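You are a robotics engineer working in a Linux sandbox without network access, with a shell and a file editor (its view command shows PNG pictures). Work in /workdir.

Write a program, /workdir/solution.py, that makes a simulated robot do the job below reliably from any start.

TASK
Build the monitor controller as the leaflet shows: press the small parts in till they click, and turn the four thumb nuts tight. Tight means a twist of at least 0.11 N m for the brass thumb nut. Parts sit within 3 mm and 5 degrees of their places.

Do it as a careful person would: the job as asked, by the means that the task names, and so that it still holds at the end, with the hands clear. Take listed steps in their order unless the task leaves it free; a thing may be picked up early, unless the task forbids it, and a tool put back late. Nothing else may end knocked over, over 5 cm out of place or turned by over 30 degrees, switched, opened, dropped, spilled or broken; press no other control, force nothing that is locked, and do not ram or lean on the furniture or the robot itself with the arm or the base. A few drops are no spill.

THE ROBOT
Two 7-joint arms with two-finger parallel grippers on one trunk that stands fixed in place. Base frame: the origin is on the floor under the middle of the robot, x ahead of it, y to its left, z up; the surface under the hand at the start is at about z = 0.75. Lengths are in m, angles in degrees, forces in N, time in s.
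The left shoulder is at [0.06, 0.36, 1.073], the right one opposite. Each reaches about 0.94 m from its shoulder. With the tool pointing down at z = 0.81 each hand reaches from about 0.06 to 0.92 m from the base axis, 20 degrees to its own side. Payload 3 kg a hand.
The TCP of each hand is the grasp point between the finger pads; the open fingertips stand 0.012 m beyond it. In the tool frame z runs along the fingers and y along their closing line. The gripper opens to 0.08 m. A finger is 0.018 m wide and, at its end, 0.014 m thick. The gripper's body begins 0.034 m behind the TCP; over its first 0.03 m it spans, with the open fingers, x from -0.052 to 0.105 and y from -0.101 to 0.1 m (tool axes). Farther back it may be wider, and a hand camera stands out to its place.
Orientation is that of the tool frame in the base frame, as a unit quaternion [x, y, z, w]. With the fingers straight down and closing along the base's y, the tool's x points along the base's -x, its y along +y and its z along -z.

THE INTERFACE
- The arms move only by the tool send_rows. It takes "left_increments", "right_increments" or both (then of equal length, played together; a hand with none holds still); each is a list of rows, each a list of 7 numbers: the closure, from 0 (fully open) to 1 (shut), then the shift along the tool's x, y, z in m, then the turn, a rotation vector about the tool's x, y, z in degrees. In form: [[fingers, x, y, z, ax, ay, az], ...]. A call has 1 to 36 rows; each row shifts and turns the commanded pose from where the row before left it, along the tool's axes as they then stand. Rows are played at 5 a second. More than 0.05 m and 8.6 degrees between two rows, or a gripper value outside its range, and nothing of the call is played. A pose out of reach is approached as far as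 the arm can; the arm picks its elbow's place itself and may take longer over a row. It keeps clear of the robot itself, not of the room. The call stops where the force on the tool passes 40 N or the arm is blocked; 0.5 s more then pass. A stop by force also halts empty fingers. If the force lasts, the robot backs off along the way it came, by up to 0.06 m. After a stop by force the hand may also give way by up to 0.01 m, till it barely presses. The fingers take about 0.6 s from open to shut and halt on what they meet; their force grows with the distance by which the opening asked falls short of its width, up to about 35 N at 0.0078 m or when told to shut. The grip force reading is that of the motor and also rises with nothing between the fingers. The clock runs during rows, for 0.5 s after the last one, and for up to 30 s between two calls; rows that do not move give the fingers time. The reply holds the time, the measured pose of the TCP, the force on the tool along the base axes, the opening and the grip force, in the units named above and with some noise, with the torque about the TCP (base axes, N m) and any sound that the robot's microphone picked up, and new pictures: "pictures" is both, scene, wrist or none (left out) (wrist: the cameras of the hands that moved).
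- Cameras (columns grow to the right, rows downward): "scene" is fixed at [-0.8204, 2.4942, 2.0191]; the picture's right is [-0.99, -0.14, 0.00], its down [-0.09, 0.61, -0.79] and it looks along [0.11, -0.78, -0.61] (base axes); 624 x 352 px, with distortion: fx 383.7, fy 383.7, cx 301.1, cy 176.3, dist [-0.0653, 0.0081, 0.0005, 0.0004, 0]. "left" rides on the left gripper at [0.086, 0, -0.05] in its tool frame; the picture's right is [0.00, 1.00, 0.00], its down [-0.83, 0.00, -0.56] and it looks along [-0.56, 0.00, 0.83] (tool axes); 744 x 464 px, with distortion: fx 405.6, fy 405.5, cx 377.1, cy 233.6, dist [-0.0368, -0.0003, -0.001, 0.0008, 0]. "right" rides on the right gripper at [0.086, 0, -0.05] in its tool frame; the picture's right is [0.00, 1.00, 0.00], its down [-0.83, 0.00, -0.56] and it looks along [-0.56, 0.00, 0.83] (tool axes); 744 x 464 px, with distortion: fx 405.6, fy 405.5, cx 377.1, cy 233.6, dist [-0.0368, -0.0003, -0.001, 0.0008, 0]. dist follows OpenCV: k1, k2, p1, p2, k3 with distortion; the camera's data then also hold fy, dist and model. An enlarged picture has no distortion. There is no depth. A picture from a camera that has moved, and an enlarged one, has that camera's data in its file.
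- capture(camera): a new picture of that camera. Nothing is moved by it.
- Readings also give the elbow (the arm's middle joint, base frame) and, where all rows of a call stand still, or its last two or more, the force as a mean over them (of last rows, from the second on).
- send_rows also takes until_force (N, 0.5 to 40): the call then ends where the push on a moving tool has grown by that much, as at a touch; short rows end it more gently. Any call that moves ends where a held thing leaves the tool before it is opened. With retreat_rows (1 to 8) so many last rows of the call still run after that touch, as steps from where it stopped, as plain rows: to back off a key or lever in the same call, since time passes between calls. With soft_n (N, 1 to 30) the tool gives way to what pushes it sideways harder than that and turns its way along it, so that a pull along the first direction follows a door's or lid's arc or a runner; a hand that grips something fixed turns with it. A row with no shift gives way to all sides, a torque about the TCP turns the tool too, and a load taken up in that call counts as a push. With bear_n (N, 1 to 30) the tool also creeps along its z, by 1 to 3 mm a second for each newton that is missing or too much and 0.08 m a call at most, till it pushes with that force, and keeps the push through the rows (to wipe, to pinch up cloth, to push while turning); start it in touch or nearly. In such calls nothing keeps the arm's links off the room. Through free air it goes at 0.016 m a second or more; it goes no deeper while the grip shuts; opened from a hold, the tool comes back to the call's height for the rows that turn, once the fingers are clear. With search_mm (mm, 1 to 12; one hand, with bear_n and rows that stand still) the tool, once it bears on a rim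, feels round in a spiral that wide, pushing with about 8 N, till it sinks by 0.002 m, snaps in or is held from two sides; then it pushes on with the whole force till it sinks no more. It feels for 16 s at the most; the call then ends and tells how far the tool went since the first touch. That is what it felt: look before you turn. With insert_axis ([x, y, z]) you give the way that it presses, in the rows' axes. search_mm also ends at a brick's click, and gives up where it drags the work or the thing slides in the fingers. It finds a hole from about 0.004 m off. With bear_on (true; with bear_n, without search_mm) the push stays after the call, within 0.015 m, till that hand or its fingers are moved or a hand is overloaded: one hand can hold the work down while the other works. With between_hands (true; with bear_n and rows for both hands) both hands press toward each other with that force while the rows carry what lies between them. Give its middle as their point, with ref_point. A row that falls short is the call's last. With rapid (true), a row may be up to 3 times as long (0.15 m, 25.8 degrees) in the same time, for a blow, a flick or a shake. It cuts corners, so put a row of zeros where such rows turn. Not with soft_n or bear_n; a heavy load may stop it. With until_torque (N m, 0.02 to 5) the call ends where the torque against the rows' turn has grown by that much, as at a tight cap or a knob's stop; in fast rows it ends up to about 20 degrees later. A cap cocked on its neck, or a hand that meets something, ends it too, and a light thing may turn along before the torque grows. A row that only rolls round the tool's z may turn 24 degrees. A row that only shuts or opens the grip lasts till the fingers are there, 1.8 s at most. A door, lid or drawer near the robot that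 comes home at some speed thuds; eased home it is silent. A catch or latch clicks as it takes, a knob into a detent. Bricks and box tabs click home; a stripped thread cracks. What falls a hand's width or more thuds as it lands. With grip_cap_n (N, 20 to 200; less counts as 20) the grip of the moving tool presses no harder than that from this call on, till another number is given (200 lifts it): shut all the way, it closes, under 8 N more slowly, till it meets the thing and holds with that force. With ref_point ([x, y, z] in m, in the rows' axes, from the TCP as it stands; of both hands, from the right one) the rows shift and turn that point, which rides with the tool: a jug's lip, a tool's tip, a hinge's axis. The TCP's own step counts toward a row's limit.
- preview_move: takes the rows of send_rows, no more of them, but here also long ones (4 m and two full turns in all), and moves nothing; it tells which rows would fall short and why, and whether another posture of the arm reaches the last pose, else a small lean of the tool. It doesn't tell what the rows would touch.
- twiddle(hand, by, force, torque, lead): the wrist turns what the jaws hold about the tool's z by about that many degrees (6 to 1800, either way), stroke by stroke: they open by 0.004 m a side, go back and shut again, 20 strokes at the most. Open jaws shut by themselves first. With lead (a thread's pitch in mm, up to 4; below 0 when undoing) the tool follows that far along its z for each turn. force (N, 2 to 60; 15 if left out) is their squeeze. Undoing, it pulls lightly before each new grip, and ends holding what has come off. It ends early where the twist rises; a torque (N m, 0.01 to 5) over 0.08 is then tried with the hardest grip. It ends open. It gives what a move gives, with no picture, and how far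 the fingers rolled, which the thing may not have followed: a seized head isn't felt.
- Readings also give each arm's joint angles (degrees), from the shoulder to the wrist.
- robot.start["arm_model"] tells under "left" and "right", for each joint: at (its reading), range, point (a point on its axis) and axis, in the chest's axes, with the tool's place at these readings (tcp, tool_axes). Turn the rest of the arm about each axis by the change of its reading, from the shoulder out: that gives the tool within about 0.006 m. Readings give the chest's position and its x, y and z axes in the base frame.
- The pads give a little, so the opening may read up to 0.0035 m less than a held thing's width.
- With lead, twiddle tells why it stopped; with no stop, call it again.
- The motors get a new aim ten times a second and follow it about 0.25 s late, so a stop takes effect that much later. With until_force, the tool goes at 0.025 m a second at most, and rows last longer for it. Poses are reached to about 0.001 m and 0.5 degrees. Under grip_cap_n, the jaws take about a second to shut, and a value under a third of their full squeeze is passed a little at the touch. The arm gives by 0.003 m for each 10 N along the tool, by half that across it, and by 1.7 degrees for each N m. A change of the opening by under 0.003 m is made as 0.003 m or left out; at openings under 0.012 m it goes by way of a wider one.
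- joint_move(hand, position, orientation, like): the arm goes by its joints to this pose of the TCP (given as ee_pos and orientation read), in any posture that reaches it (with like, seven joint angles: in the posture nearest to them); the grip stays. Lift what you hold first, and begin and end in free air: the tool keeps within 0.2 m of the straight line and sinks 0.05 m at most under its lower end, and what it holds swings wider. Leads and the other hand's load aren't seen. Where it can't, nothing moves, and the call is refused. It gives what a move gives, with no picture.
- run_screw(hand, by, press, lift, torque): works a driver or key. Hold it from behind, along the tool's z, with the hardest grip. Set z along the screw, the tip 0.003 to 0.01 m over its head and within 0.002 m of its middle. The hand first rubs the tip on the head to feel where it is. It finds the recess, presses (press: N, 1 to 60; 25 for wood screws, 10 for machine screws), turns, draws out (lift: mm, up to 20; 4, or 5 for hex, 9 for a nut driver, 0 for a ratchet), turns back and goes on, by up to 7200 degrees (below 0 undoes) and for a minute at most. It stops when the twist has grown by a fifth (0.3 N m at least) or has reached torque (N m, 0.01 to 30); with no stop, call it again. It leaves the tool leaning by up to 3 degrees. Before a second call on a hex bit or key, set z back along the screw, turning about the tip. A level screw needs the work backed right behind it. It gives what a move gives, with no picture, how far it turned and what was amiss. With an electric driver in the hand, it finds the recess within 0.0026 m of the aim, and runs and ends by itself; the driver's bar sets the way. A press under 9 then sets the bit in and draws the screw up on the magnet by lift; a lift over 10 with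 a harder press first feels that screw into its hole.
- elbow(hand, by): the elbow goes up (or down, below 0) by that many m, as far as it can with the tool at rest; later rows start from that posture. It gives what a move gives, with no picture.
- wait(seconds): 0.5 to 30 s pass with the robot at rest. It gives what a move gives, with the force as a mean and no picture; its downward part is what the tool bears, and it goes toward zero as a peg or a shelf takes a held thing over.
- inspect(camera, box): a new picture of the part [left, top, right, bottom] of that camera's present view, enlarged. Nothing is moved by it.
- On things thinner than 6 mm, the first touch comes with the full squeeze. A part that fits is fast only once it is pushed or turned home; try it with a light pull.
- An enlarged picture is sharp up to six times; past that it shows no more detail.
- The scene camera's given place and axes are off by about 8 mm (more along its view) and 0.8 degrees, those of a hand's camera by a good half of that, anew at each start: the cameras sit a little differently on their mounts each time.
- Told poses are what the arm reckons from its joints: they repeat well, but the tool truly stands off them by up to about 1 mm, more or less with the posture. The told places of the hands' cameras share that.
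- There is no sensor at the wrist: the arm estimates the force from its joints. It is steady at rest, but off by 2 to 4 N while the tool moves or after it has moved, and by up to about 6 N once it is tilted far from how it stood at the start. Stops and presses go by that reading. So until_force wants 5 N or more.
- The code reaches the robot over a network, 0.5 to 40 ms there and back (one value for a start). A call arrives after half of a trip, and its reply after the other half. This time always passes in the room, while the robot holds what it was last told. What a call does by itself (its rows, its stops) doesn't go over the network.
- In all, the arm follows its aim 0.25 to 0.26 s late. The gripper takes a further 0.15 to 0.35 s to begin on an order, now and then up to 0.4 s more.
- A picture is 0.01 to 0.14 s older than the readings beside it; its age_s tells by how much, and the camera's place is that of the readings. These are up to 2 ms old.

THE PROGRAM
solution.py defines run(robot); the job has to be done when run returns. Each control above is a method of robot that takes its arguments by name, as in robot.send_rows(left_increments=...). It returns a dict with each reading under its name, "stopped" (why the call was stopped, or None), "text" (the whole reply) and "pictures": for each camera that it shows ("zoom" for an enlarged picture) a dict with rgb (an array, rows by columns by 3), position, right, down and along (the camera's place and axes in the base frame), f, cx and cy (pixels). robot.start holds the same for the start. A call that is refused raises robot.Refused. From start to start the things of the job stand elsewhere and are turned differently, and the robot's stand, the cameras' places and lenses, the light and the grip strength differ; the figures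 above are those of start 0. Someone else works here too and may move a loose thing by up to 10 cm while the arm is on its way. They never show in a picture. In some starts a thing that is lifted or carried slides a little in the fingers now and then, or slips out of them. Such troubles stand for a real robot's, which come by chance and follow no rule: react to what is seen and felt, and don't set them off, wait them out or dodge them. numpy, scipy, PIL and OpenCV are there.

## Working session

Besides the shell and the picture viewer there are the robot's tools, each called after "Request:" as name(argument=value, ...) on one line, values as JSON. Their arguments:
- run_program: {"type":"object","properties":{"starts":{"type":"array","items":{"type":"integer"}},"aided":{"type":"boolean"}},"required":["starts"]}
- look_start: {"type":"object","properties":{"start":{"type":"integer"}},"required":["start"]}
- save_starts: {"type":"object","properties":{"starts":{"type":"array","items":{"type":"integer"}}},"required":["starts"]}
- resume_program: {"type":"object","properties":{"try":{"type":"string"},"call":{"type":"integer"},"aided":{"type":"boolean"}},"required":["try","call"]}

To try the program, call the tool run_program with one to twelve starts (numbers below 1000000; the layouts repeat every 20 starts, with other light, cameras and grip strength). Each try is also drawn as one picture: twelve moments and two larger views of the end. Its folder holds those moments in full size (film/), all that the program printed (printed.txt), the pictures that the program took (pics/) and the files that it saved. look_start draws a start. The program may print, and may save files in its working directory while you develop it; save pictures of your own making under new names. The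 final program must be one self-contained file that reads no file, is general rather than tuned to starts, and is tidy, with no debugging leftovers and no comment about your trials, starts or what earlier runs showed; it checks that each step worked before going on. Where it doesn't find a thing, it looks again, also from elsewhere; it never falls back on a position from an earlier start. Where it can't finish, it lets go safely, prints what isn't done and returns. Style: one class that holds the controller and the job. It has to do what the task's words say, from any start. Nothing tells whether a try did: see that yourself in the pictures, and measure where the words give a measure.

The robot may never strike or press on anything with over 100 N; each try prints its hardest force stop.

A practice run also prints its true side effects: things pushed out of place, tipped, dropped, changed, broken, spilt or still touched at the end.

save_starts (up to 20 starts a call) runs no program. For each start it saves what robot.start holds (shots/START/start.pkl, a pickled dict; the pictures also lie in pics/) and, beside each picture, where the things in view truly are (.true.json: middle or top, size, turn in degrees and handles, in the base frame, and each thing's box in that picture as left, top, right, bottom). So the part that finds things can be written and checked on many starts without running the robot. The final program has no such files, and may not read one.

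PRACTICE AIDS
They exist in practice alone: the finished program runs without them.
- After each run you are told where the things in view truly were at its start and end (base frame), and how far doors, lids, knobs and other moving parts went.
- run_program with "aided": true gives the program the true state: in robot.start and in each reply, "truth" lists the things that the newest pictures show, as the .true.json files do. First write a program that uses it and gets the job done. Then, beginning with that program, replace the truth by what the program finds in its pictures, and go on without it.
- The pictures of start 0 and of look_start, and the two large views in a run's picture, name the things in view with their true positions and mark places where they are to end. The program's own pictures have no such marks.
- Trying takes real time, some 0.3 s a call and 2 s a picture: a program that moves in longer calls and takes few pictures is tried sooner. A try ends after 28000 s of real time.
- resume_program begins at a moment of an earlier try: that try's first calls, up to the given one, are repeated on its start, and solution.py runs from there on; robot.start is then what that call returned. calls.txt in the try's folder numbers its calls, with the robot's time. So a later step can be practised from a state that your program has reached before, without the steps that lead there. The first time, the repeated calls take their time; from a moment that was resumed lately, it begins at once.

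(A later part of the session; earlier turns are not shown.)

```bash
cd /workdir && sed -n 1,420p solution.py
```

```text
"""Builds the monitor controller with two arms and their hand cameras.

Lengths are in mm, angles in degrees, forces in N. A pose is a 4 x 4 matrix, in the robot's
base frame unless its name says otherwise.
"""
import re
from functools import cache, partial
from itertools import combinations, permutations, product, zip_longest
from types import SimpleNamespace as Record

import cv2
import numpy as np
from scipy.spatial import KDTree
from scipy.spatial.transform import Rotation


def shift(x=0.0, y=0.0, z=0.0):
    pose = np.eye(4)
    pose[:3, 3] = x, y, z
    return pose


def turn(x=0.0, y=0.0, z=0.0):
    """The pose of a rotation vector."""
    pose = np.eye(4)
    pose[:3, :3] = cv2.Rodrigues(np.radians([x, y, z], dtype=float))[0]
    return pose


def inverse(pose):
    back = np.eye(4)
    back[:3, :3] = pose[:3, :3].T
    back[:3, 3] = -pose[:3, :3].T @ pose[:3, 3]
    return back


def apply(pose, points):
    return np.asarray(points, float) @ pose[:3, :3].T + pose[:3, 3]


def placed(pose, point):
    """The same orientation at another point."""
    return shift(*(np.asarray(point) - pose[:3, 3])) @ pose


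def rotation_vector(pose):
    return Rotation.from_matrix(pose[:3, :3]).as_rotvec(degrees=True)


def norm(vectors):
    return np.linalg.norm(vectors, axis=-1)


def unit(vectors):
    return vectors / (norm(vectors)[..., None] + 1e-12)


def heading(vector):
    return np.degrees(np.arctan2(vector[1], vector[0]))


def wrap(angle, period=360):
    return (angle + period / 2) % period - period / 2


def between(a, b):
    """The angle between two directions."""
    return np.degrees(np.arccos(np.clip(unit(np.asarray(a, float)) @ unit(np.asarray(b, float)), -1, 1)))


def swing(a, b):
    """The shortest turn that takes direction a to direction b."""
    return turn(*(unit(np.cross(a, b)) * between(a, b)))


UP = np.array([0.0, 0.0, 1.0])
DOWN = turn(y=180)
TABLE = 750.0
MAT = TABLE + 7.0
TIP = 11.7


# Shapes: each thing is a few convex solids, each of one paint.

MAT_COLOUR = np.array([62, 92, 125])
COLOURS = [  # paint, then its hue, saturation and value in a picture that is balanced on the mat
    ("mat", (188, 216.5), (0.22, 2), (14, 999)),
    ("green", (85, 155), (0.14, 2), (20, 999)),
    ("brass", (30, 50), (0.45, 2), (14, 999)),
    ("brass", (45, 78), (0.3, 2), (14, 999)),
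    ("red", (-32, 11), (0.48, 2), (20, 999)),
    ("blue", (216.5, 245), (0.33, 2), (14, 999)),
    ("orange", (12, 30), (0.55, 2), (45, 999)),
    ("orange", (11, 29), (0.31, 2), (165, 999)),
    ("yellow", (36, 55), (0.5, 2), (25, 999)),
    ("yellow", (36, 66), (0.42, 2), (150, 999)),
    ("black", (-99, 999), (-1, 2), (-99, 47)),
    ("black", (-99, 999), (-1, 0.22), (-99, 72)),
    ("white", (-99, 70), (-1, 0.42), (66, 999)),
    ("white", (-99, 999), (-1, 0.15), (66, 999)),
    ("pink", (-18, 14), (0.17, 0.5), (55, 999)),
]
PAINTS = [*dict.fromkeys(colour[0] for colour in COLOURS), "light", "dark"]


def solid(paint, foot, top, rounded=False, smooth=False):
    """The convex solid between two polygons that run anticlockwise.

    The upright edges of a rounded solid, and all edges of a smooth one, show only in its outline.
    """
    foot, top = np.asarray(foot, float), np.asarray(top, float)
    after = np.roll(np.arange(len(foot)), -1)
    sides = unit(np.cross(foot[after] - foot, top - foot))
    up = unit(np.cross(foot[1] - foot[0], foot[2] - foot[1]))
    edges, faces = [], []
    for i, j in enumerate(after):
        edges += [(foot[i], foot[j], sides[i], -up, smooth), (top[i], top[j], sides[i], up, smooth),
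                  (foot[j], top[j], sides[i], sides[j], smooth or rounded)]
        faces += [(foot[i], foot[j], top[j]), (foot[i], top[j], top[i]),
                  (top[i], top[j], top.mean(0)), (foot[j], foot[i], foot.mean(0))]
    normals = np.vstack([sides, up, -up])
    offsets = (normals * np.vstack([foot, top[0], foot[0]])).sum(1)
    return Record(paint=PAINTS.index(paint), corners=np.vstack([foot, top]), edges=edges,
                  faces=np.array(faces), planes=np.c_[normals, offsets])


def block(paint, size, z, at=(0, 0), top_size=None, top_at=None, smooth=False):
    square = np.array([[-0.5, -0.5], [0.5, -0.5], [0.5, 0.5], [-0.5, 0.5]])
    return solid(paint, np.c_[square * size + at, [z[0]] * 4],
                 np.c_[square * (top_size or size) + (top_at or at), [z[1]] * 4], smooth=smooth)


def rod(paint, diameter, z, at=(0, 0), sides=24):
    angles = np.arange(sides) * 2 * np.pi / sides
    ring = np.c_[np.cos(angles), np.sin(angles)] * diameter / 2 + at
    return solid(paint, np.c_[ring, [z[0]] * sides], np.c_[ring, [z[1]] * sides], rounded=sides > 6)


def shape(pitch, *solids, sheer=0.05):
    """Joins solids, with samples about a pitch apart along their edges and twice that on their faces.

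    The solids hide only what lies deeper than sheer behind them.
    """
    corners = np.vstack([one.corners for one in solids])
    form = Record(planes=np.vstack([one.planes for one in solids]), sheer=sheer, paint=solids[0].paint,
                  firsts=np.cumsum([0] + [len(one.planes) for one in solids[:-1]]), corners=corners,
                  middle=(corners.min(0) + corners.max(0)) / 2, size=np.ptp(corners, axis=0))
    rows = []
    for one in solids:
        for start, end, left, right, smooth in one.edges:
            count = int(norm(end - start) / pitch + 0.5) or int(norm(end - start) > 0.4)
            rows += [[*(start + (end - start) * (k + 0.5) / count), *unit(end - start), *left, *right, smooth,
                      one.paint] for k in range(count)]
    rows = np.array(rows)
    form.edge = Record(point=rows[:, :3], along=rows[:, 3:6], left=rows[:, 6:9], right=rows[:, 9:12],
                       smooth=rows[:, 12] > 0, paint=rows[:, 13].astype(int))
    form.frame = np.vstack([corners, form.edge.point])
    faces = np.vstack([one.faces for one in solids])
    paints = np.concatenate([[one.paint] * len(one.faces) for one in solids])
    spans = np.cross(faces[:, 1] - faces[:, 0], faces[:, 2] - faces[:, 0])
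    tally = np.cumsum(norm(spans)) / 2
    chosen = np.searchsorted(tally, np.arange(pitch ** 2, tally[-1], 2 * pitch ** 2))
    points = (faces[chosen] * np.random.default_rng(0).dirichlet(np.ones(3), len(chosen))[..., None]).sum(1)
    outer = distance(form, np.eye(4), points + unit(spans[chosen]) * 0.02) > 0
    form.skin = Record(point=points[outer], normal=unit(spans[chosen])[outer], paint=paints[chosen][outer])
    return form


def hides(form, pose, eye, points):
    """Whether a shape lies between the eye and each of the points."""
    back = inverse(pose)
    planes = form.planes.astype(np.float32)
    start = np.float32(apply(back, points)) @ planes[:, :3].T - planes[:, 3] + form.sheer
    slope = np.float32(apply(back, eye)) @ planes[:, :3].T - planes[:, 3] + form.sheer - start
    crossing = -start / np.where(slope == 0, 1e-9, slope)
    enter = np.maximum.reduceat(np.where(slope < 0, crossing, 0), form.firsts, axis=1)
    leave = np.minimum.reduceat(np.where(slope >= 0, crossing, 1), form.firsts, axis=1)
    return (enter < leave).any(1)


def distance(form, pose, points):
    """About how far each point lies outside a shape; below 0 it lies inside."""
    beyond = apply(inverse(pose), points) @ form.planes[:, :3].T - form.planes[:, 3]
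    return np.maximum.reduceat(beyond, form.firsts, axis=1).min(1)


def gap(form, pose, other, other_pose):
    """About how much room there is between two shapes, up to 8."""
    least = 8
    for (a, a_pose), (b, b_pose) in permutations([(form, pose), (other, other_pose)]):
        points = apply(inverse(a_pose) @ b_pose, b.frame)
        points = points[(abs(points - a.middle) < a.size / 2 + 8).all(1)]
        least = distance(a, np.eye(4), points).min(initial=least) if len(points) else least
    return least


# The kit. A part's z points up as it is built in; a small part's origin is the middle of its underside.

STUDS = list(product((-63, 63), (-22, 22)))
BOARD_TOP = 16.6
COLLAR = 9.0
KNURL = 1.2  # a nut on its rim stands lower by this much than its outline lets one think
EITHER_WAY = [np.eye(4), turn(z=180)]
CUBE_WAYS = np.array([turn(*way) for way in Rotation.create_group("O").as_rotvec(degrees=True)])
ANY_WAY = [turn(z=angle) for angle in range(0, 360, 15)]


def module_shape(paint, width):
    return shape(1, block(paint, (width - 0.2, 5.9), (5.7, 21.6)), block("brass", (width - 4.9, 2.4), (0, 5.7)),
                 block("black", (0.61 * width - 3, 0.2), (11.6, 17.8), (0, -3.1)))


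def bore(diameter, z, at=(0, 0), paint="dark"):
    return rod(paint, diameter, (z, z + 0.03), at, sides=12)


FORMS = {
    "base": shape(
        3, block("white", (168.6, 83), (7.3, 7.8)), block("black", (130, 44), (0, 7.3)),
        *[rod("brass", 9, (7.8, 15), at, sides=6) for at in STUDS],
        *[rod("white", 4, (15, 54), at, sides=10) for at in STUDS]),
    "board": shape(
        2.5, block("green", (139.7, 57.7), (-1.6, 0)), block("white", (26.5, 26.5), (0, 5), (-12, 3)),
        block("black", (21.5, 21.5), (5, 5.03), (-12, 3), smooth=True),
        block("black", (15.9, 7.2), (0, 7), (-46, 4)), block("white", (21, 7.4), (0, 7), (20, 3)),
        block("orange", (19.4, 6.6), (0, 7), (54, 4)), block("green", (10.9, 8.9), (0, 7), (42.5, 20.5)),
        block("blue", (30.7, 10.7), (0, 12.4), (-26, -23.5)), block("white", (14.2, 10.5), (0, 6), (6, -23.5)),
        block("black", (8.6, 12.6), (0, 10.8), (34, -22.5)),
        *[bore(9.6, 0, at, "brass") for at in STUDS], *[bore(5.1, 0.03, at) for at in STUDS]),
    "heat sink": shape(
        1.5, block("black", (21.8, 21.8), (0, 2.7), smooth=True),
        *[block(paint, (1.08, 21.8), z, ((k - 3.5) * 2.96, 0), smooth=True)
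          for k in range(8) for paint, z in (("black", (2.7, 16.7)), ("light", (16.7, 16.73)))]),
    "red module": module_shape("red", 16),
    "blue module": module_shape("blue", 21),
    "fuse": shape(1, block("orange", (18.9, 4.9), (6.3, 16.7)), block("orange", (19.5, 5.8), (16.7, 18.7)),
                  *[block("white", (5.3, 1.2), (0, 6.3), (x, 0)) for x in (-4.6, 4.6)]),
    "jumper": shape(1, block("yellow", (10, 8.4), (5.7, 21.8), top_size=(11, 6.2)),
                    block("black", (6.9, 4.8), (0, 5.7))),
    "spacer": shape(2, rod("white", 12.1, (0.3, 27.7)), bore(5, 27.3), bore(5, 0.7), sheer=0.8),
    "cover": shape(2.5, block("dark", (146, 58), (0, 3), smooth=True),
                   *[bore(5.3, 1.5, at, "mat") for at in STUDS], sheer=2),
    "nut": shape(2, rod("brass", 18.5, (5.5, 11.3)), rod("brass", COLLAR, (0.2, 5.5)),
                 bore(4.6, 11.3), bore(4.4, 0.5), sheer=0.8),
}
ROUND = ("spacer", "nut")
LARGE = ("base", "board", "cover")
TWINS = {
    "base": EITHER_WAY, "board": [np.eye(4)], "heat sink": EITHER_WAY, "red module": [np.eye(4)],
    "blue module": [np.eye(4)], "fuse": EITHER_WAY, "jumper": EITHER_WAY, "nut": ANY_WAY,
    "spacer": ANY_WAY + [way @ shift(z=28) @ turn(x=180) for way in ANY_WAY],
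    "cover": EITHER_WAY + [way @ shift(z=3) @ turn(x=180) for way in EITHER_WAY],
}
HEAT_SINK_HULL = shape(1.5, block("black", (21.8, 21.8), (0, 16.7), smooth=True))
BASE_FOOT = shape(10, block("white", (168.6, 83), (-7, 7.8)))
MAT_FORM = shape(10, block("mat", (320, 640), (-7, 0)))
BENCH_EDGE = -200  # the near one, in the frame of the mat
LEAFLET_FORM = shape(10, block("white", (3, 420), (0, 297), smooth=True))
LEAFLET_ON_MAT = shift(190, 0, -7) @ turn(y=27)
MAT_FITTINGS = [  # bars, holders and pins, in the frame of the mat
    shape(3, *[block("pink", (40, 8), (0, 8), at) for at in product((17.5, -86), (180, 250))]),
    shape(3, block("pink", (16, 30), (0, 8), (-21, -145)), block("pink", (20, 22), (0, 8), (-21, -210)),
          block("pink", (17, 26), (0, 8), (-96, -210)), block("pink", (17, 31), (0, 8), (-96, -275))),
    shape(2, *[rod("white", 3, (0, 8), (98.5, y), sides=6) for y in (144, 190, 236, 282)]),
    shape(2, *[rod("white", 3, (0, 5), (69, y), sides=6) for y in (-140, -188, -236, -284)]),
]
USUAL_UP = {"red module": (0, -1, 0), "blue module": (0, -1, 0), "fuse": (0, 1, 0), "jumper": (0, 1, 0)}


def stage(name, at, depth, clicks=False):
    """A part's seat in the frame of the base, and how far above it the part meets its guide."""
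    return Record(name=name, seat=shift(*at), depth=depth, clicks=clicks)


STAGES = [
    stage("board", (0, 0, BOARD_TOP), 39),
    stage("heat sink", (-12, 3, BOARD_TOP + 2), 3.7, clicks=True),
    stage("blue module", (20, 3, BOARD_TOP + 1.4), 5.6, clicks=True),
    stage("red module", (-46, 4, BOARD_TOP + 1.4), 5.6, clicks=True),
    stage("fuse", (54, 4, BOARD_TOP + 0.7), 6.3, clicks=True),
    stage("jumper", (42.5, 20.5, BOARD_TOP + 1.3), 5.7, clicks=True),
    *[stage("spacer", (*stud, BOARD_TOP), 37.4) for stud in STUDS],
    stage("cover", (0, 0, BOARD_TOP + 28), 9.4),
    *[stage("nut", (*stud, BOARD_TOP + 31), 6.4) for stud in STUDS],
]
TRIES = [(0, 0), (0, 0), (0.8, 0), (-0.8, 0), (0, 0.7), (0, -0.7), (1.6, 0), (-1.6, 0)]
PITCH = 0.7
TWIST = 0.22


# Vision: a view is a picture with the pose of its camera and the hand that hides some of it.

FINENESS = np.float32(32)  # levels are stored as whole multiples of one part in so many


def paint_maps(rgb):
    """How well each pixel matches each paint, from 0 to 1; light and dark have no bounds."""
    hue, saturation, value = cv2.split(cv2.cvtColor(rgb, cv2.COLOR_RGB2HSV))
    channels = (((hue + 60) % 360 - 60, 4), (saturation, 0.1), (value, 14))
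    maps = np.zeros((len(PAINTS),) + hue.shape, np.float32)
    for paint, *ranges in COLOURS:
        match = 1
        for (channel, blur), (low, high) in zip(channels, ranges):
            match = match * np.clip(np.minimum(channel - low, high - channel) / blur + 0.5, 0, 1)
        maps[PAINTS.index(paint)] = np.maximum(maps[PAINTS.index(paint)], match)
    maps[-1] = np.log(110 / (value + 12)) / 0.2 + 0.5
    maps[-2] = 5 - maps[-1]
    return maps.transpose(1, 2, 0)


def make_view(picture, tool, mount, gain, hand_form):
    """Its levels hold the colours, the paint shares and, last, where the hand isn't in the way."""
    rgb = cv2.GaussianBlur(picture["rgb"].astype(np.float32), (0, 0), 0.7) * np.float32(gain)
    centre = np.array([picture["cx"], picture["cy"]])
    pixels = np.dstack(np.meshgrid(np.arange(4, rgb.shape[1], 8), np.arange(4, rgb.shape[0], 8)))
    rays = np.dstack([(pixels - centre) / picture["f"], np.ones(pixels.shape[:2])])
    hidden = hides(hand_form, np.eye(4), mount[:3, 3], apply(mount, 300 * rays.reshape(-1, 3)))
    free = cv2.resize(cv2.erode(np.float32(~hidden).reshape(pixels.shape[:2]), None), rgb.shape[1::-1])
    free[:8] = free[-8:] = free[:, :8] = free[:, -8:] = 0
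    levels = [np.dstack([rgb, paint_maps(rgb), free])]
    while len(levels) < 5:
        levels.append(cv2.pyrDown(levels[-1]))
    return Record(levels=[np.int16(level * FINENESS) for level in levels], size=np.array(rgb.shape[1::-1]),
                  focal=picture["f"], centre=centre, tool=tool, eye=tool @ mount, hand=(hand_form, tool), screens=[])


def project(view, points):
    local = apply(inverse(view.eye), points)
    return local[..., :2] / np.maximum(local[..., 2:], 1) * view.focal + view.centre


def sample(view, pixels, level=0):
    """The colours and paint shares at some pixels (rows by columns by 2)."""
    return cv2.remap(view.levels[level], np.float32(pixels / 2 ** level), None, cv2.INTER_LINEAR,
                     borderMode=cv2.BORDER_REPLICATE) / FINENESS


def in_sight(view, form, pose, points):
    """The indices of those points of a shape that the picture shows."""
    pixels = project(view, points)
    shown = np.flatnonzero(((pixels > 2) & (pixels < view.size - 3)).all(1))
    for screen in [(form, pose), view.hand, *view.screens]:
        shown = shown[~hides(*screen, view.eye[:3, 3], points[shown])]
    return shown


def trace(view, form, pose, reach):
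    """Looks for each visible edge of a shape within reach of where the pose puts it.

    Gives, per sample, its place, the direction across it, the offset of the edge found and its strength.
    """
    edge = form.edge
    rays = apply(inverse(pose), view.eye[:3, 3]) - edge.point
    left, right = (rays * edge.left).sum(1) > 0, (rays * edge.right).sum(1) > 0
    used = np.flatnonzero((left != right) | (left & ~edge.smooth))
    used = used[in_sight(view, form, pose, apply(pose, edge.point[used]))]
    if len(used) < 3:
        return np.zeros((0, 9))
    points = apply(pose, edge.point[used])
    across = unit(np.cross(rays[used], edge.along[used]))
    across *= np.sign((across * (edge.left + edge.right)[used]).sum(1, keepdims=True) + 1e-9)
    across = across @ pose[:3, :3].T
    flat = across @ view.eye[:3, :2]
    pixel_size = apply(inverse(view.eye), points)[:, 2] / view.focal * norm(flat)
    stride = max(reach / np.median(pixel_size) / 8, 0.8)
    steps = np.arange(-10, 11)
    line = sample(view, project(view, points)[:, None] + unit(flat)[:, None] * (steps * stride)[:, None],
                  int(np.clip(np.log2(stride) + 0.3, 0, 4)))
    rows = np.arange(len(used))
    colour, paint = line[..., :3], line[rows, :, 3 + edge.paint[used]]
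    change = colour[:, 2:] - colour[:, :-2]
    change = norm(2 * change - change.mean(2, keepdims=True))
    strength = change[:, 1:-1] / ((colour[:, 4:] + colour[:, :-4]).mean(2) / 2 + 25)
    strength = strength ** 2 / (strength ** 2 + 0.2 ** 2)
    strength *= np.where((left != right)[used, None], 0.3 + 0.7 * np.clip(paint[:, :-4] - paint[:, 4:], 0, 1), 0.7)
    strength *= (change[:, 1:-1] >= change[:, :-2]) & (change[:, 1:-1] >= change[:, 2:])
    best = np.argmax(strength * np.exp(-(steps[2:-2] * stride * pixel_size[:, None] / reach) ** 2), axis=1)
    before, at, after = (change[rows, best + k] for k in range(3))
    offset = steps[best + 2] + np.clip((after - before) / (2 * (2 * at - before - after) + 1e-6), -1, 1)
    return np.c_[points, across, offset * stride * pixel_size, strength[rows, best], pixel_size, used]


def trusts(found, reach):
    """The weight of each traced sample; a whole picture counts as a dozen or so measurements."""
    offset, strength, pixel_size = found[:, 6:9].T
    noise = 0.08 + 0.5 * pixel_size
    return strength / (1 + (offset / np.maximum(reach / 3, noise / 2)) ** 2) / noise ** 2 * 16 / (len(found) + 20)


def fit(views, form, pose, spread, reach=3.0, axes=np.eye(4), finest=0.3):
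    """Moves a shape onto the edges in the views.

    spread is how far the first pose may be off: three shifts and three turns along the given axes.
    """
    stiffness = np.diag(1 / np.r_[spread[:3], np.radians(spread[3:])] ** 2)
    frame = np.kron(np.eye(2), axes[:3, :3])
    stiffness, moved = frame @ stiffness @ frame.T, np.zeros(6)
    pixel_size = min(norm(apply(pose, form.middle) - view.eye[:3, 3]) / view.focal for view in views)
    finest = max(finest, 2 * pixel_size)
    for scale in [*np.geomspace(max(reach, finest), finest, 2 + int(3 * np.log2(max(reach / finest, 1)))), finest]:
        middle = apply(pose, form.middle)
        matrix, pull = stiffness.copy(), -stiffness @ moved
        for view in views:
            found = trace(view, form, pose, scale)
            levers = np.c_[found[:, 3:6], np.cross(found[:, :3] - middle, found[:, 3:6])]
            weighted = levers.T * trusts(found, scale) / (1 + scale / 0.6) ** 2 * 2.25
            matrix += weighted @ levers
            pull += weighted @ found[:, 6]
        step = np.linalg.solve(matrix, pull)
        moved += step
        pose = shift(*(middle + step[:3])) @ turn(*np.degrees(step[3:])) @ shift(*-middle) @ pose
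    return pose


def agreement(views, form, pose):
    """How well a shape explains the views, from 0 to 1: by its outline, its inner edges and its paints."""
    sums = np.zeros((2, 3))
    for view in views:
        eye = view.eye[:3, 3]
        size = norm(apply(pose, form.middle) - eye) / view.focal
```

```bash
cd /workdir && sed -n 420,900p solution.py
```

```text
        size = norm(apply(pose, form.middle) - eye) / view.focal
        found = trace(view, form, pose, max(0.4, 2 * size))
        met = found[:, 7] / (1 + (found[:, 6] / (0.3 + size / 2)) ** 2)
        inner = hides(form, pose, eye, 2 * (found[:, :3] + 2 * found[:, 3:6]) - eye)
        points = apply(pose, form.skin.point)
        used = np.flatnonzero((unit(eye - points) * (form.skin.normal @ pose[:3, :3].T)).sum(1) > 0.25)
        used = used[in_sight(view, form, pose, points[used])]
        paints = sample(view, project(view, points)[:, None])[used, 0, 3 + form.skin.paint[used]]
        sums += np.transpose([(share.sum(), len(share)) for share in (met[~inner], met[inner], np.clip(paints, 0, 1))])
    return sums[0] / (sums[1] + 4)


def rating(views, name, pose):
    """The agreement as one number, a little higher for the side that is usually up.

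    A white spacer on the white table is known by its bore rather than by its outline.
    """
    ups = (pose @ np.array(TWINS[name]))[:, 2, :3] @ USUAL_UP.get(name, UP)
    weights = np.array([[0.55, 0.2, 0.25], [0.3, 0.5, 0.2]][:1 + (name == "spacer")])
    return (weights @ agreement(views, FORMS[name], pose)).max() + 0.03 * (ups.max() > 0.9)


def glance(views, form, poses, reach):
    """A quick, rough score for many poses of a shape."""
    edge, skin = form.edge, form.skin
    on_edge = np.random.default_rng(0).permutation(len(edge.point))[:260]
    on_skin = np.random.default_rng(0).permutation(len(skin.point))[:120]
    out = unit(edge.left + edge.right)[on_edge] * reach
    points = np.vstack([edge.point[on_edge] - out, edge.point[on_edge] + out, skin.point[on_skin]])
    channels = 3 + np.r_[edge.paint[on_edge], edge.paint[on_edge], skin.paint[on_skin]]
    normals = np.vstack([edge.left[on_edge], edge.right[on_edge], skin.normal[on_skin]])
    offsets = (normals * np.vstack([edge.point[on_edge], edge.point[on_edge], skin.point[on_skin]])).sum(1)
    sums = np.zeros((4, len(poses)))
    for view in views:
        local = np.float32(inverse(view.eye) @ poses)
        level = int(np.clip(np.log2(reach * view.focal / np.median(norm(local[:, :3, 3]))) - 0.3, 0, 4))
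        image = view.levels[level]
        x, y, z = (local[:, :3, :3] @ np.float32(points.T) + local[:, :3, 3:]).transpose(1, 0, 2)
        column, row = (np.clip((across / np.maximum(z, 1) * view.focal + middle) / 2 ** level + 0.5, 0, count - 1)
                       .astype(int) for across, middle, count in zip((x, y), view.centre, image.shape[1::-1]))
        inside, outside, paint = np.split(image[row, column, channels] / FINENESS, [len(out), 2 * len(out)], axis=1)
        facing = -(local[:, :3, :3] * local[:, :3, 3:]).sum(1) @ normals.T > offsets
        left, right, front = np.split(facing, [len(out), 2 * len(out)], axis=1)
        free = np.split(image[row, column, -1] / FINENESS, [len(out), 2 * len(out)], axis=1)
        rim, front = (left != right) * free[0] * free[1], front * free[2]
        sums += [(rim * np.clip(inside - outside, -1, 1)).sum(1), rim.sum(1),
                 (front * np.clip(paint, 0, 1)).sum(1), front.sum(1)]
    return sums[0] / (sums[1] + 10) + 0.4 * sums[2] / (sums[3] + 10)


def mismatch(name, poses, pose):
    """About how far the surface of a part at each of some poses lies from where it is at one pose."""
    form, twins = FORMS[name], pose @ np.array(TWINS[name])
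    traces = np.einsum("nij,tij->nt", poses[:, :3, :3], twins[:, :3, :3]).max(1)
    offsets = (poses - pose)[:, :3] @ np.r_[form.middle, 1]
    return norm(offsets) + np.sqrt(np.maximum(3 - traces, 0)) * norm(form.size) / 3


def distinct(name, poses, apart, count):
    """The first of these poses that lie so far apart."""
    chosen = []
    while len(poses) and len(chosen) < count:
        chosen.append(poses[0])
        poses = poses[mismatch(name, poses, poses[0]) > apart]
    return np.array(chosen)


@cache
def attitudes(name, level):
    """Ways that a part may lie, on one of its sides or anyhow. Large parts lie about level."""
    large = name in LARGE
    ups = [UP] if large else [up for up in product((0, 1, -1), repeat=3) if 0 < norm(up) <= (1 if level else 2)]
    ways = [turn(z=yaw) @ (turn(x=180) if tuple(up) == (0, 0, -1) else swing(up, UP))
            for up in ups for yaw in range(0, 360, 6 if large else 15)]
    return distinct(name, np.array(ways) @ shift(*-FORMS[name].middle), 1, len(ways))


def climb(views, form, poses, start, freedom):
    """Improves rough poses by trial, within the freedom of three shifts and three turns; the best come first."""
    rng = np.random.default_rng(0)
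    for spread in np.geomspace(start, 0.6, 6):
        steps = rng.normal(size=(len(poses), 12, 6)) * spread * 0.6 * freedom
        steps[:, 0] = 0
        turns = Rotation.from_rotvec(steps[..., 3:].reshape(-1, 3) * 2 / norm(form.size)).as_matrix()
        trials = np.tile(poses[:, None], (1, 12, 1, 1))
        trials[..., :3, :3] = turns.reshape(-1, 12, 3, 3) @ trials[..., :3, :3]
        trials[..., :3, 3] += steps[..., :3] + (poses[:, None, :3, :3] - trials[..., :3, :3]) @ form.middle
        scores = glance(views, form, trials.reshape(-1, 4, 4), max(spread, 1.2)).reshape(-1, 12)
        poses = trials[np.arange(len(poses)), scores.argmax(1)][np.argsort(-scores.max(1))]
    return poses


def grounded(form, poses, ground):
    """The same poses, raised or lowered till they touch a level."""
    poses = np.array(poses)
    poses[..., 2, 3] = ground - (poses[..., 2, :3] @ form.corners.T).min(-1)
    return poses


def search(views, name, point, doubt, ground):
    """The best rating and pose of a part whose upper side is within doubt of a point."""
    form, rough = FORMS[name], HEAT_SINK_HULL if name == "heat sink" else FORMS[name]
    start, found = max(doubt / 4, 2), []
    for level in (True, False):
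        ways = attitudes(name, level)
        poses = np.tile(ways, (max(int(12 * doubt * (1 if level else 3)) // len(ways), 1) + 1, 1, 1))
        upward = np.maximum(poses[:, 2, :3] @ rough.skin.normal.T, 0) * (rough.skin.paint == rough.paint) + 1e-6
        anchors = upward @ rough.skin.point / upward.sum(1, keepdims=True)
        strays = np.random.default_rng(0).uniform(-1, 1, (len(poses), 3)) * [doubt, doubt, min(doubt, 6)]
        strays[:len(ways)] = 0
        poses[:, :3, 3] = point + strays - np.einsum("nij,nj->ni", poses[:, :3, :3], anchors)
        poses = grounded(form, poses, ground) if level else poses
        poses = distinct(name, poses[np.argsort(-glance(views, rough, poses, 1.3 * start))], start, 24)
        poses = distinct(name, climb(views, rough, poses, start, [1, 1, 0, 0, 0, 1] if level else 1), 3, 5)
        spread = [6, 6, 0.2, 0.7, 0.7, 20] if level else [6, 6, 6, 20, 20, 20]
        if rough is not form:
            hull = fit(views, rough, poses[0], spread, 2) @ shift(*form.middle)
            poses = distinct(name, hull @ CUBE_WAYS @ shift(*-form.middle), 3, 12)
            poses = grounded(form, poses, ground) if level else poses
        for pose in poses:
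            pose = fit(views, form, fit(views, rough, pose, spread, 2), spread, 0.9)
            found.append((rating(views, name, pose) + 0.03 * level, pose))
    return best_of(found)


def best_of(found):
    return max(found, key=lambda one: one[0])


def polish(views, name, pose, spread, axes=np.eye(4), restarts=10):
    """Fits a part from a pose and from some around it; gives the best rating and pose."""
    form, rng = FORMS[name], np.random.default_rng(0)
    middle = placed(axes, apply(pose, form.middle))
    found = []
    for restart in range(restarts + 1):
        stray = rng.normal(size=6) * spread * (restart > 0)
        start = middle @ shift(*stray[:3]) @ turn(*stray[3:]) @ inverse(middle) @ pose
        fitted = fit(views, form, start, spread, 1 if restart else max(spread[:3]) + 0.5, axes)
        found.append((rating(views, name, fitted) - 0.04 * (restart > 0), fitted))
    return best_of(found)


def best_views(views, point, count=4):
    """The nearest of the views that show a point."""
    shown = [view for view in views if sample(view, project(view, [[point]]), 3)[0, 0, -1] > 0.8]
    return sorted(shown, key=lambda view: norm(view.eye[:3, 3] - point) / view.focal)[:count]


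def sweep(views, grid, height):
    """The mean of the views on a level grid of points, with how many of them see each point."""
    points = np.dstack([grid, np.full(grid.shape[:2], height)])
    total = 0
    for view in views:
        shown = sample(view, project(view, points), 1)
        total = total + np.dstack([shown[..., :-1] * shown[..., -1:], shown[..., -1]])
    return total[..., 3:-1] / np.maximum(total[..., -1:], 1e-3), total[..., -1]


def sightings(views, names, low, high, cell=2.0):
    """For each kind of part, the points within a box where its paint stands out, the clearest first.

    Wide patches of warm colour are cloth or floor. The clear cover shows as a darker patch of the mat.
    """
    grid = np.dstack(np.meshgrid(*(np.arange(a, b, cell) for a, b in zip(low[:2], high[:2]))))
    heights = np.arange(low[2], high[2], 3.5)
    maps = {name: [] for name in names}
    for height in heights:
        paints, seen = sweep(views, grid, height)
        trust = np.clip(seen / 2, 0, 1)
        dark, shares = paints[..., -1], dict(zip(PAINTS, np.clip(paints, 0, 1).transpose(2, 0, 1)))

        def blur(share, width, weight=trust):
            return (cv2.GaussianBlur(share * weight, (0, 0), width / cell)
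                    / (cv2.GaussianBlur(weight, (0, 0), width / cell) + 1e-3))

        warm = blur(np.max([shares[paint] for paint in ("brass", "orange", "yellow")], axis=0), 20)
        for name in names:
            share, width = shares[PAINTS[FORMS[name].paint]], np.sqrt(np.prod(np.sort(FORMS[name].size)[1:])) / 4
            contrast = blur(share, width) - blur(share, 2.5 * width)
            if name == "spacer":
                contrast = np.maximum(contrast, 0.5 * (blur(dark, 1) - blur(dark, 3)) * blur(share, 4) ** 2)
            if name == "cover":
                blue = trust * shares["mat"]
                contrast = (blur(dark, width, blue) - blur(dark, 2.5 * width, blue)) * blur(shares["mat"], width)
            maps[name].append((contrast - 2 * np.maximum(warm - 0.2, 0)) * trust)
    found = {}
    for name, stack in maps.items():
        stack = np.array(stack)
        best = stack.max(0)
        rows, columns = np.nonzero((best >= cv2.dilate(best, np.ones((7, 7)))) & (best > 0.08))
        order = np.argsort(-best[rows, columns])
        found[name] = np.c_[grid[rows, columns], heights[stack.argmax(0)[rows, columns]], best[rows, columns]][order]
    return found


def find_mat(views):
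    """The pose of the mat, or None if no blue patch has its size."""
    grid = np.dstack(np.meshgrid(np.arange(150, 1150, 5), np.arange(-750, 750, 5)))
    paints, seen = sweep(views, grid, MAT)
    blue = np.uint8((paints[..., PAINTS.index("mat")] > 0.5) & (seen > 0.5))
    count, labels, sizes, _ = cv2.connectedComponentsWithStats(cv2.morphologyEx(blue, cv2.MORPH_OPEN, None))
    if count < 2:
        return None
    middle, size, angle = cv2.minAreaRect(np.float32(grid[labels == 1 + sizes[1:, -1].argmax()]))
    if abs(np.sort(size) - MAT_FORM.size[:2]).max() > 35:
        return None
    pose = shift(*middle, MAT) @ turn(z=wrap(angle + 90 * (size[0] > size[1]), 180))
    return fit(views, MAT_FORM, pose, [20, 20, 0.1, 0.02, 0.02, 3], reach=25)


def rough_mount(views, mount):
    """The place of a camera at which the edges of the open fingers best part dark from light."""
    edge = FINGER_EDGES.edge
    across = unit(np.cross(mount[:3, 3] - edge.point, edge.along))
    across *= np.sign((across * (edge.left + edge.right)).sum(1, keepdims=True))
    camera, found = Record(**{**vars(views[0]), "eye": mount}), []
    for x in range(-16, 17):
        strays = np.array(list(product([x], range(-11, 12), range(-19, 20))))
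        sides = [project(camera, (edge.point + step * across)[::3] - strays[:, None]) for step in (-0.9, 0.9)]
        inside, outside = (np.array([sample(view, pixels, 1)[..., -2] for view in views]) for pixels in sides)
        found += zip((np.clip(inside - outside, 0, 3) + inside / 2).mean((0, 2)), strays)
    return shift(*best_of(found)[1]) @ mount


def calibrate(views, mount, mat):
    """Where a camera truly sits on its hand, from the edges of the open fingers and of the mat."""
    stiffness = np.diag(1 / np.r_[5, 5, 5, np.radians([0.6, 0.6, 0.6]), 30, 30, 1, np.radians([0.05, 0.05, 3])] ** 2)
    mount, moved = rough_mount(views, mount), np.zeros(12)
    for reach in (12, 10, 8, 6, 4, 3, 2, 1.5, 1, 0.7, 0.5, 0.5):
        matrix, pull = stiffness.copy(), -stiffness @ moved
        for view in views:
            for form, pose, span in ((FINGER_EDGES, view.tool, min(reach, 2)), (MAT_FORM, mat, 2 * reach + 1)):
                hand = view.hand if form is MAT_FORM else (form, pose)
                found = trace(Record(**{**vars(view), "eye": view.tool @ mount, "hand": hand}), form, pose, span)
                points, across = apply(inverse(view.tool), found[:, :3]), found[:, 3:6] @ view.tool[:3, :3]
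                of_mat = np.c_[found[:, 3:6], np.cross(found[:, :3] - mat[:3, 3], found[:, 3:6])] * (form is MAT_FORM)
                levers = np.c_[-across, -np.cross(points - mount[:3, 3], across), of_mat]
                weighted = levers.T * trusts(found, span) / (1 + reach / 0.6) ** 2
                matrix += weighted @ levers
                pull += weighted @ found[:, 6]
        step = np.linalg.solve(matrix, pull)
        moved += step
        mount = placed(turn(*np.degrees(step[3:6])) @ mount, mount[:3, 3] + step[:3])
        mat = placed(turn(*np.degrees(step[9:])) @ mat, mat[:3, 3] + step[6:9])
    return mount, mat


# The hand: its shape, its reach and the ways in which it can hold each part.

def finger_solids(opening):
    solids = []
    for sign in (1, -1):
        tip, neck, root = ((0, sign * (opening / 2 + y)) for y in (7, 11.3, 26))
        solids += [block("black", (18, 14), (-6, TIP), tip), block("white", (22, 10), (-34, -6), root, (21, 8.5), neck)]
    return solids


@cache
def finger_form(opening):
    return shape(8, *finger_solids(opening))


@cache
def hand_form(opening):
    return shape(5, *finger_solids(opening), block("white", (44, 204), (-100, -34)),
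                 block("black", (26, 36), (-88, -46), (-39, 0)), rod("white", 116, (-240, -100), sides=8),
                 block("black", (90, 28), (-88, -52), (67, 0), (75, 28), (59.5, 0)))


def finger_edges(sign):
    """The two edges of a fully open finger that its camera sees best."""
    x, y = np.array([1, 0, 0]), np.array([0, sign, 0])
    pad = block("black", (2, 2), (0, 2), (0, sign * 45))
    pad.edges = [(8.75 * x + 49.45 * y - 5 * UP, 8.75 * x + 49.15 * y + 7 * UP, x, unit(y - x), False),
                 (7.4 * x + 42.55 * y + 11 * UP, 7.4 * x + 47.55 * y + 11 * UP, x, UP, False)]
    return pad


FINGER_EDGES = shape(0.5, finger_edges(1), finger_edges(-1), sheer=5)
PAD_POINTS = np.array(list(product([*range(-8, -2), *range(3, 9)], [0], [*range(-5, 2), *range(6, 12)])))


def shoulder(sign):
    return np.array([60, 360 * sign, 1073])


def roll(sign, tools):
    """About how far the last joint is from the middle of its range, and that middle as a heading."""
    out = tools[..., :3, 3] - shoulder(sign)
    middle = np.degrees(np.arctan2(out[..., 1], out[..., 0])) - 45 * sign
    yaw = np.degrees(np.arctan2(-tools[..., 1, 0] - tools[..., 0, 1], tools[..., 1, 1] - tools[..., 0, 0]))
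    return wrap(yaw - middle), middle


def posture(sign, tools):
    """With the elbow up: the wrist's distance from the shoulder, and its bend along and across the arm."""
    out, along = tools[..., :3, 3] - shoulder(sign), tools[..., :3, 2]
    wrist = out - 207 * along - 88 * unit(out - along * (out * along).sum(-1, keepdims=True))
    reach, level = norm(wrist), unit(wrist * [1, 1, 0])
    forearm = np.arcsin(wrist[..., 2] / reach) - np.arccos(np.minimum((reach + 47600 / reach) / 785.6, 1))
    bend = 78 + np.degrees(forearm - np.arctan2((along * level).sum(-1), -along[..., 2]))
    return reach, bend, np.degrees(np.arcsin((along * np.cross(UP, level)).sum(-1)))


def strain(sign, tools):
    """How awkward poses are for an arm; infinite where it may not reach them.

    A straight wrist can't lean sideways: the elbow would swing out instead.
    """
    along, rolled = tools[..., :3, 2], roll(sign, tools)[0]
    reach, bend, across = posture(sign, tools)
    rolled = np.maximum(abs(rolled), abs(rolled + 65 * np.arctan2(across, np.maximum(bend, 0) + 10)))
    straight = np.minimum(abs(across), 36) - bend
    lean = np.degrees(np.arccos(np.clip(-along[..., 2], -1, 1)))
    apart = norm(tools[..., :2, 3] - 150 * along[..., :2] - parking(-sign)[:2, 3])
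    cost = ((lean / 40) ** 2 + (rolled / 150) ** 2 + (rolled / 140) ** 8 + np.maximum(straight + 5, 0) ** 2 / 150
            + np.maximum(reach - 620, 0) ** 2 / 4000 + np.maximum(reach - 700, 0) / 8 + np.maximum(330 - apart, 0) / 60)
    feasible = (230 < reach) & (reach < 714) & (rolled < 158) & (straight < 15) & (bend < 140) & (lean < 95)
    return np.where(feasible & (apart > 250), cost, np.inf)


def splayed(sign, tool, elbow):
    """Whether an elbow has drifted outward and can be raised again without straightening the wrist."""
    _, bend, across = posture(sign, tool)
    outward = unit(np.cross(UP, tool[:3, 3] - 207 * tool[:3, 2] - shoulder(sign))) * sign
    return (elbow - shoulder(sign)) @ outward > 35 and (abs(across) < 4 or bend > 20)


def crowding(room):
    """The cost of passing something with so little room."""
    return 0.35 * max(3 - room, 0) ** 2 if room > 0.3 else np.inf


def parking(sign):
    return shift(560, 400 * sign, 1000) @ DOWN


def path(hand, goal, stride):
    """Poses along a straight line, turning the way that keeps the last joint within its range."""
    (first, first_middle), (last, last_middle) = roll(hand.sign, hand.aim), roll(hand.sign, goal)
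    wrist = hand.sign * (hand.joints[6] + 45)
    first, last = first_middle + wrist + wrap(first - wrist), last_middle + last
    if abs(wrap(last - first)) < 5:
        last = first + wrap(last - first)
    ends = [np.r_[pose[:3, 3], rotation_vector(swing(-UP, pose[:3, 2]))[:2], yaw]
            for pose, yaw in ((hand.aim, first), (goal, last))]
    change = ends[1] - ends[0]
    count = int(max(norm(change[:3]) / stride, norm(change[3:]) / 7)) + 1
    return [shift(*at[:3]) @ turn(*at[3:5]) @ turn(z=at[5]) @ DOWN for at in np.linspace(*ends, count + 1)[1:]]


def hold(spots, yaws=(0,), leans=(0,), rolls=(0,), low=None, squeeze=200):
    """From above: spots (x, z) for the fingertips, closing directions, and leans along and across
    the pads. For handing the part over: the height up to which the fingers may cover it."""
    return Record(spots=list(spots), yaws=yaws, leans=leans, rolls=rolls, low=low, squeeze=squeeze)


HOLDS = {
    "base": hold([(-63, 30), (63, 30)], squeeze=20),
    "board": hold([*product((0, -8, 8, -18, 18, -30, 30), (-4.5, -3.5, -2.6)), (-26, 6.2)], (0, 180), squeeze=20),
    "heat sink": hold([(0, 7.5), (0, 11.5)], (0, 90), leans=(0, -12, 12), low=6),
    "red module": hold([(0, 14.5)], (0, 180), low=13),
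    "blue module": hold([(0, 14.5)], (0, 180), low=13),
    "fuse": hold(product((-3, 3), [13]), leans=(-8, 8), low=10.3),
    "jumper": hold([(0, 18)], low=14.5),
    "spacer": hold([(0, 16), (0, 20)], leans=(0, -15, 15, -30, 30), low=14, squeeze=25),
    "cover": hold(product((0, -8, 8, -18, 18, -30, 30, -42, 42), (-2.5, -0.2)), rolls=range(-16, 17, 4), squeeze=20),
    "nut": hold([(0, 5.6)], low=4.2, squeeze=20),
}


def make_grasp(name, pose, askew=0, cost=0):
    """A tool pose in the frame of a part, centred on what lies between the fingers.

    The hand comes askew by an angle, and the part lines up with it as the fingers shut.
    """
    form = HEAT_SINK_HULL if name == "heat sink" else FORMS[name]
    points = apply(inverse(pose), np.vstack([form.frame, form.skin.point]))
    held = points[(abs(points[:, 0]) < 9) & (points[:, 2] < TIP), 1]
    low, high = (held.min(), held.max()) if len(held) else (0, 0)
    touch = min((distance(form, inverse(pose), PAD_POINTS + [0, y, 0]) < 0).sum() for y in (low + 1, high - 1))
    pose = pose @ shift(y=(low + high) / 2)
    return Record(pose=pose, approach=pose @ shift(z=TIP - 4) @ turn(x=askew) @ shift(z=4 - TIP), width=high - low,
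                  opening=round(max(high - low + 6 + abs(askew) / 6, 13)), touch=touch,
                  cost=cost + 40 / (touch + 4) + abs(askew) / 12)


@cache
def top_grasps(name):
    way, half_width = HOLDS[name], FORMS[name].size[1] / 2
    return [make_grasp(name, shift(x, np.sign(rolled) * half_width, z) @ turn(z=yaw) @ turn(x=rolled) @ DOWN
                       @ turn(y=lean) @ shift(z=-TIP), cost=abs(lean) / 8 + abs(rolled) / 2 + abs(x) / 30)
            for (x, z), yaw, lean, rolled in product(way.spots, way.yaws, way.leans, way.rolls)]


@cache
def low_grasps(name):
    """Grasps from the side that leave the top of a part free."""
    low = HOLDS[name].low
    yaws = [] if low is None else [0] if name in ROUND else range(0, 360, 90)
    grasps = [make_grasp(name, shift(z=low - 9) @ turn(z=yaw) @ DOWN @ turn(y=-90) @ shift(z=depth - TIP))
              for yaw, depth in product(yaws, (3.5, 2, 0.5))]
    return [grasp for grasp in grasps if grasp.touch > 3]


@cache
def level_poses(name):
    return grounded(FORMS[name], (attitudes(name, True)[:, None] @ np.array(TWINS[name])).reshape(-1, 4, 4), 0)


def layings(name, grasp):
    """Level poses of a part, the tool poses that lay it down so, and their costs.

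    The part may tip or drop the last bit where the hand would touch first. Upside down, it can't be fetched.
    """
    tips = (0, -11, 11)
    poses = np.repeat(level_poses(name), len(tips), axis=0)
    tipped = level_poses(name)[:, None] @ [grasp.pose @ turn(y=tip) @ inverse(grasp.pose) for tip in tips]
    tools = grounded(FORMS[name], tipped.reshape(-1, 4, 4), 0) @ grasp.pose
    drops = np.maximum(grounded(hand_form(grasp.opening), tools, 0)[:, 2, 3] - tools[:, 2, 3], 0)
    tools[:, 2, 3] += drops
    costs = np.where(drops < 3.5, drops, np.inf) + np.resize(np.abs(tips), len(poses)) / 6
    return poses, tools, costs + 16 * (poses[:, 2, 2] < -0.9)


@cache
def any_grasps(name):
    """All grasps that are good enough to lay a part down better.

    A round part is squeezed out unless the pads reach its full width, or that of its collar.
    """
    if HOLDS[name].low is None:
        return top_grasps(name)
    ways = (DOWN, turn(x=90) @ DOWN, turn(z=90) @ DOWN)[:2 if name in ROUND else 3]
    poses = [shift(*FORMS[name].middle) @ way @ turn(y=lean) @ turn(z=flip) @ shift(offset, 0, depth - TIP)
             for way, lean, flip, offset, depth in product(
                 ways, range(0, 360, 15), (0, 180), (0, -5.5, 5.5, -10, 10, -13, 13), (3.5, 2, 0.5, -1.5, -4))]
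    grasps = []
    for pose in poses:
        grasp = make_grasp(name, pose)
        on_rim = name in ROUND and abs(pose[2, 1]) < 0.5
        if on_rim and min(abs(grasp.width - full) for full in (FORMS[name].size[0], COLLAR)) > 0.2:
            continue
        _, tools, costs = layings(name, grasp)
        cost = (costs + 5 * (1 + tools[:, 2, 2])).min()
        grasps += [make_grasp(name, pose, askew, cost) for askew in (0, -12, 12) if grasp.touch > 7 + abs(askew) / 2]
    return grasps


def rough_grasps(thing):
    """Grasps that take a cornered part from above, across whatever lies between the fingers."""
    middle = inverse(thing.pose) @ shift(*apply(thing.pose, thing.form.middle))
    grasps = [make_grasp(thing.name, middle @ turn(z=yaw) @ DOWN @ turn(y=lean) @ shift(offset, 0, depth - TIP))
              for yaw, lean, offset, depth in product(range(0, 360, 10), (0, -20, 20, -40, 40), (0, -6, 6), (4, 2, 0))]
    return [grasp for grasp in grasps if 2 < grasp.width < 68]


class Builder:
    """Drives the two arms, keeps track of where everything is, and builds the controller."""

    def __init__(self, robot):
        self.robot = robot
        self.hands = [Record(side=side, sign=sign, load=None, closure=0.0, lens=robot.start["pictures"][side])
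                      for side, sign in (("left", 1), ("right", -1))]
        self.read(robot.start)
        for hand, other in zip(self.hands, self.hands[::-1]):
            eye = shift(*1000 * np.array(hand.lens["position"]))
            axes = np.transpose([hand.lens[axis] for axis in ("right", "down", "along")])
            eye[:3, :3] = Rotation.from_matrix(axes).as_matrix()
            hand.other, hand.aim, hand.mount = other, hand.tool, inverse(hand.tool) @ eye
        self.base = Record(name="base", form=FORMS["base"], pose=None, seat=np.eye(4))
        self.built, self.loose, self.fixtures = [self.base], [], []
        self.mat = self.leaflet = None
        self.last_goal = self.hands[0], self.hands[0].aim
        self.phantoms, self.setbacks = [], []
        self.surveys, self.failures, self.clicked = 0, 0, False

    # Motion

    def read(self, reply):
        for hand in self.hands:
```

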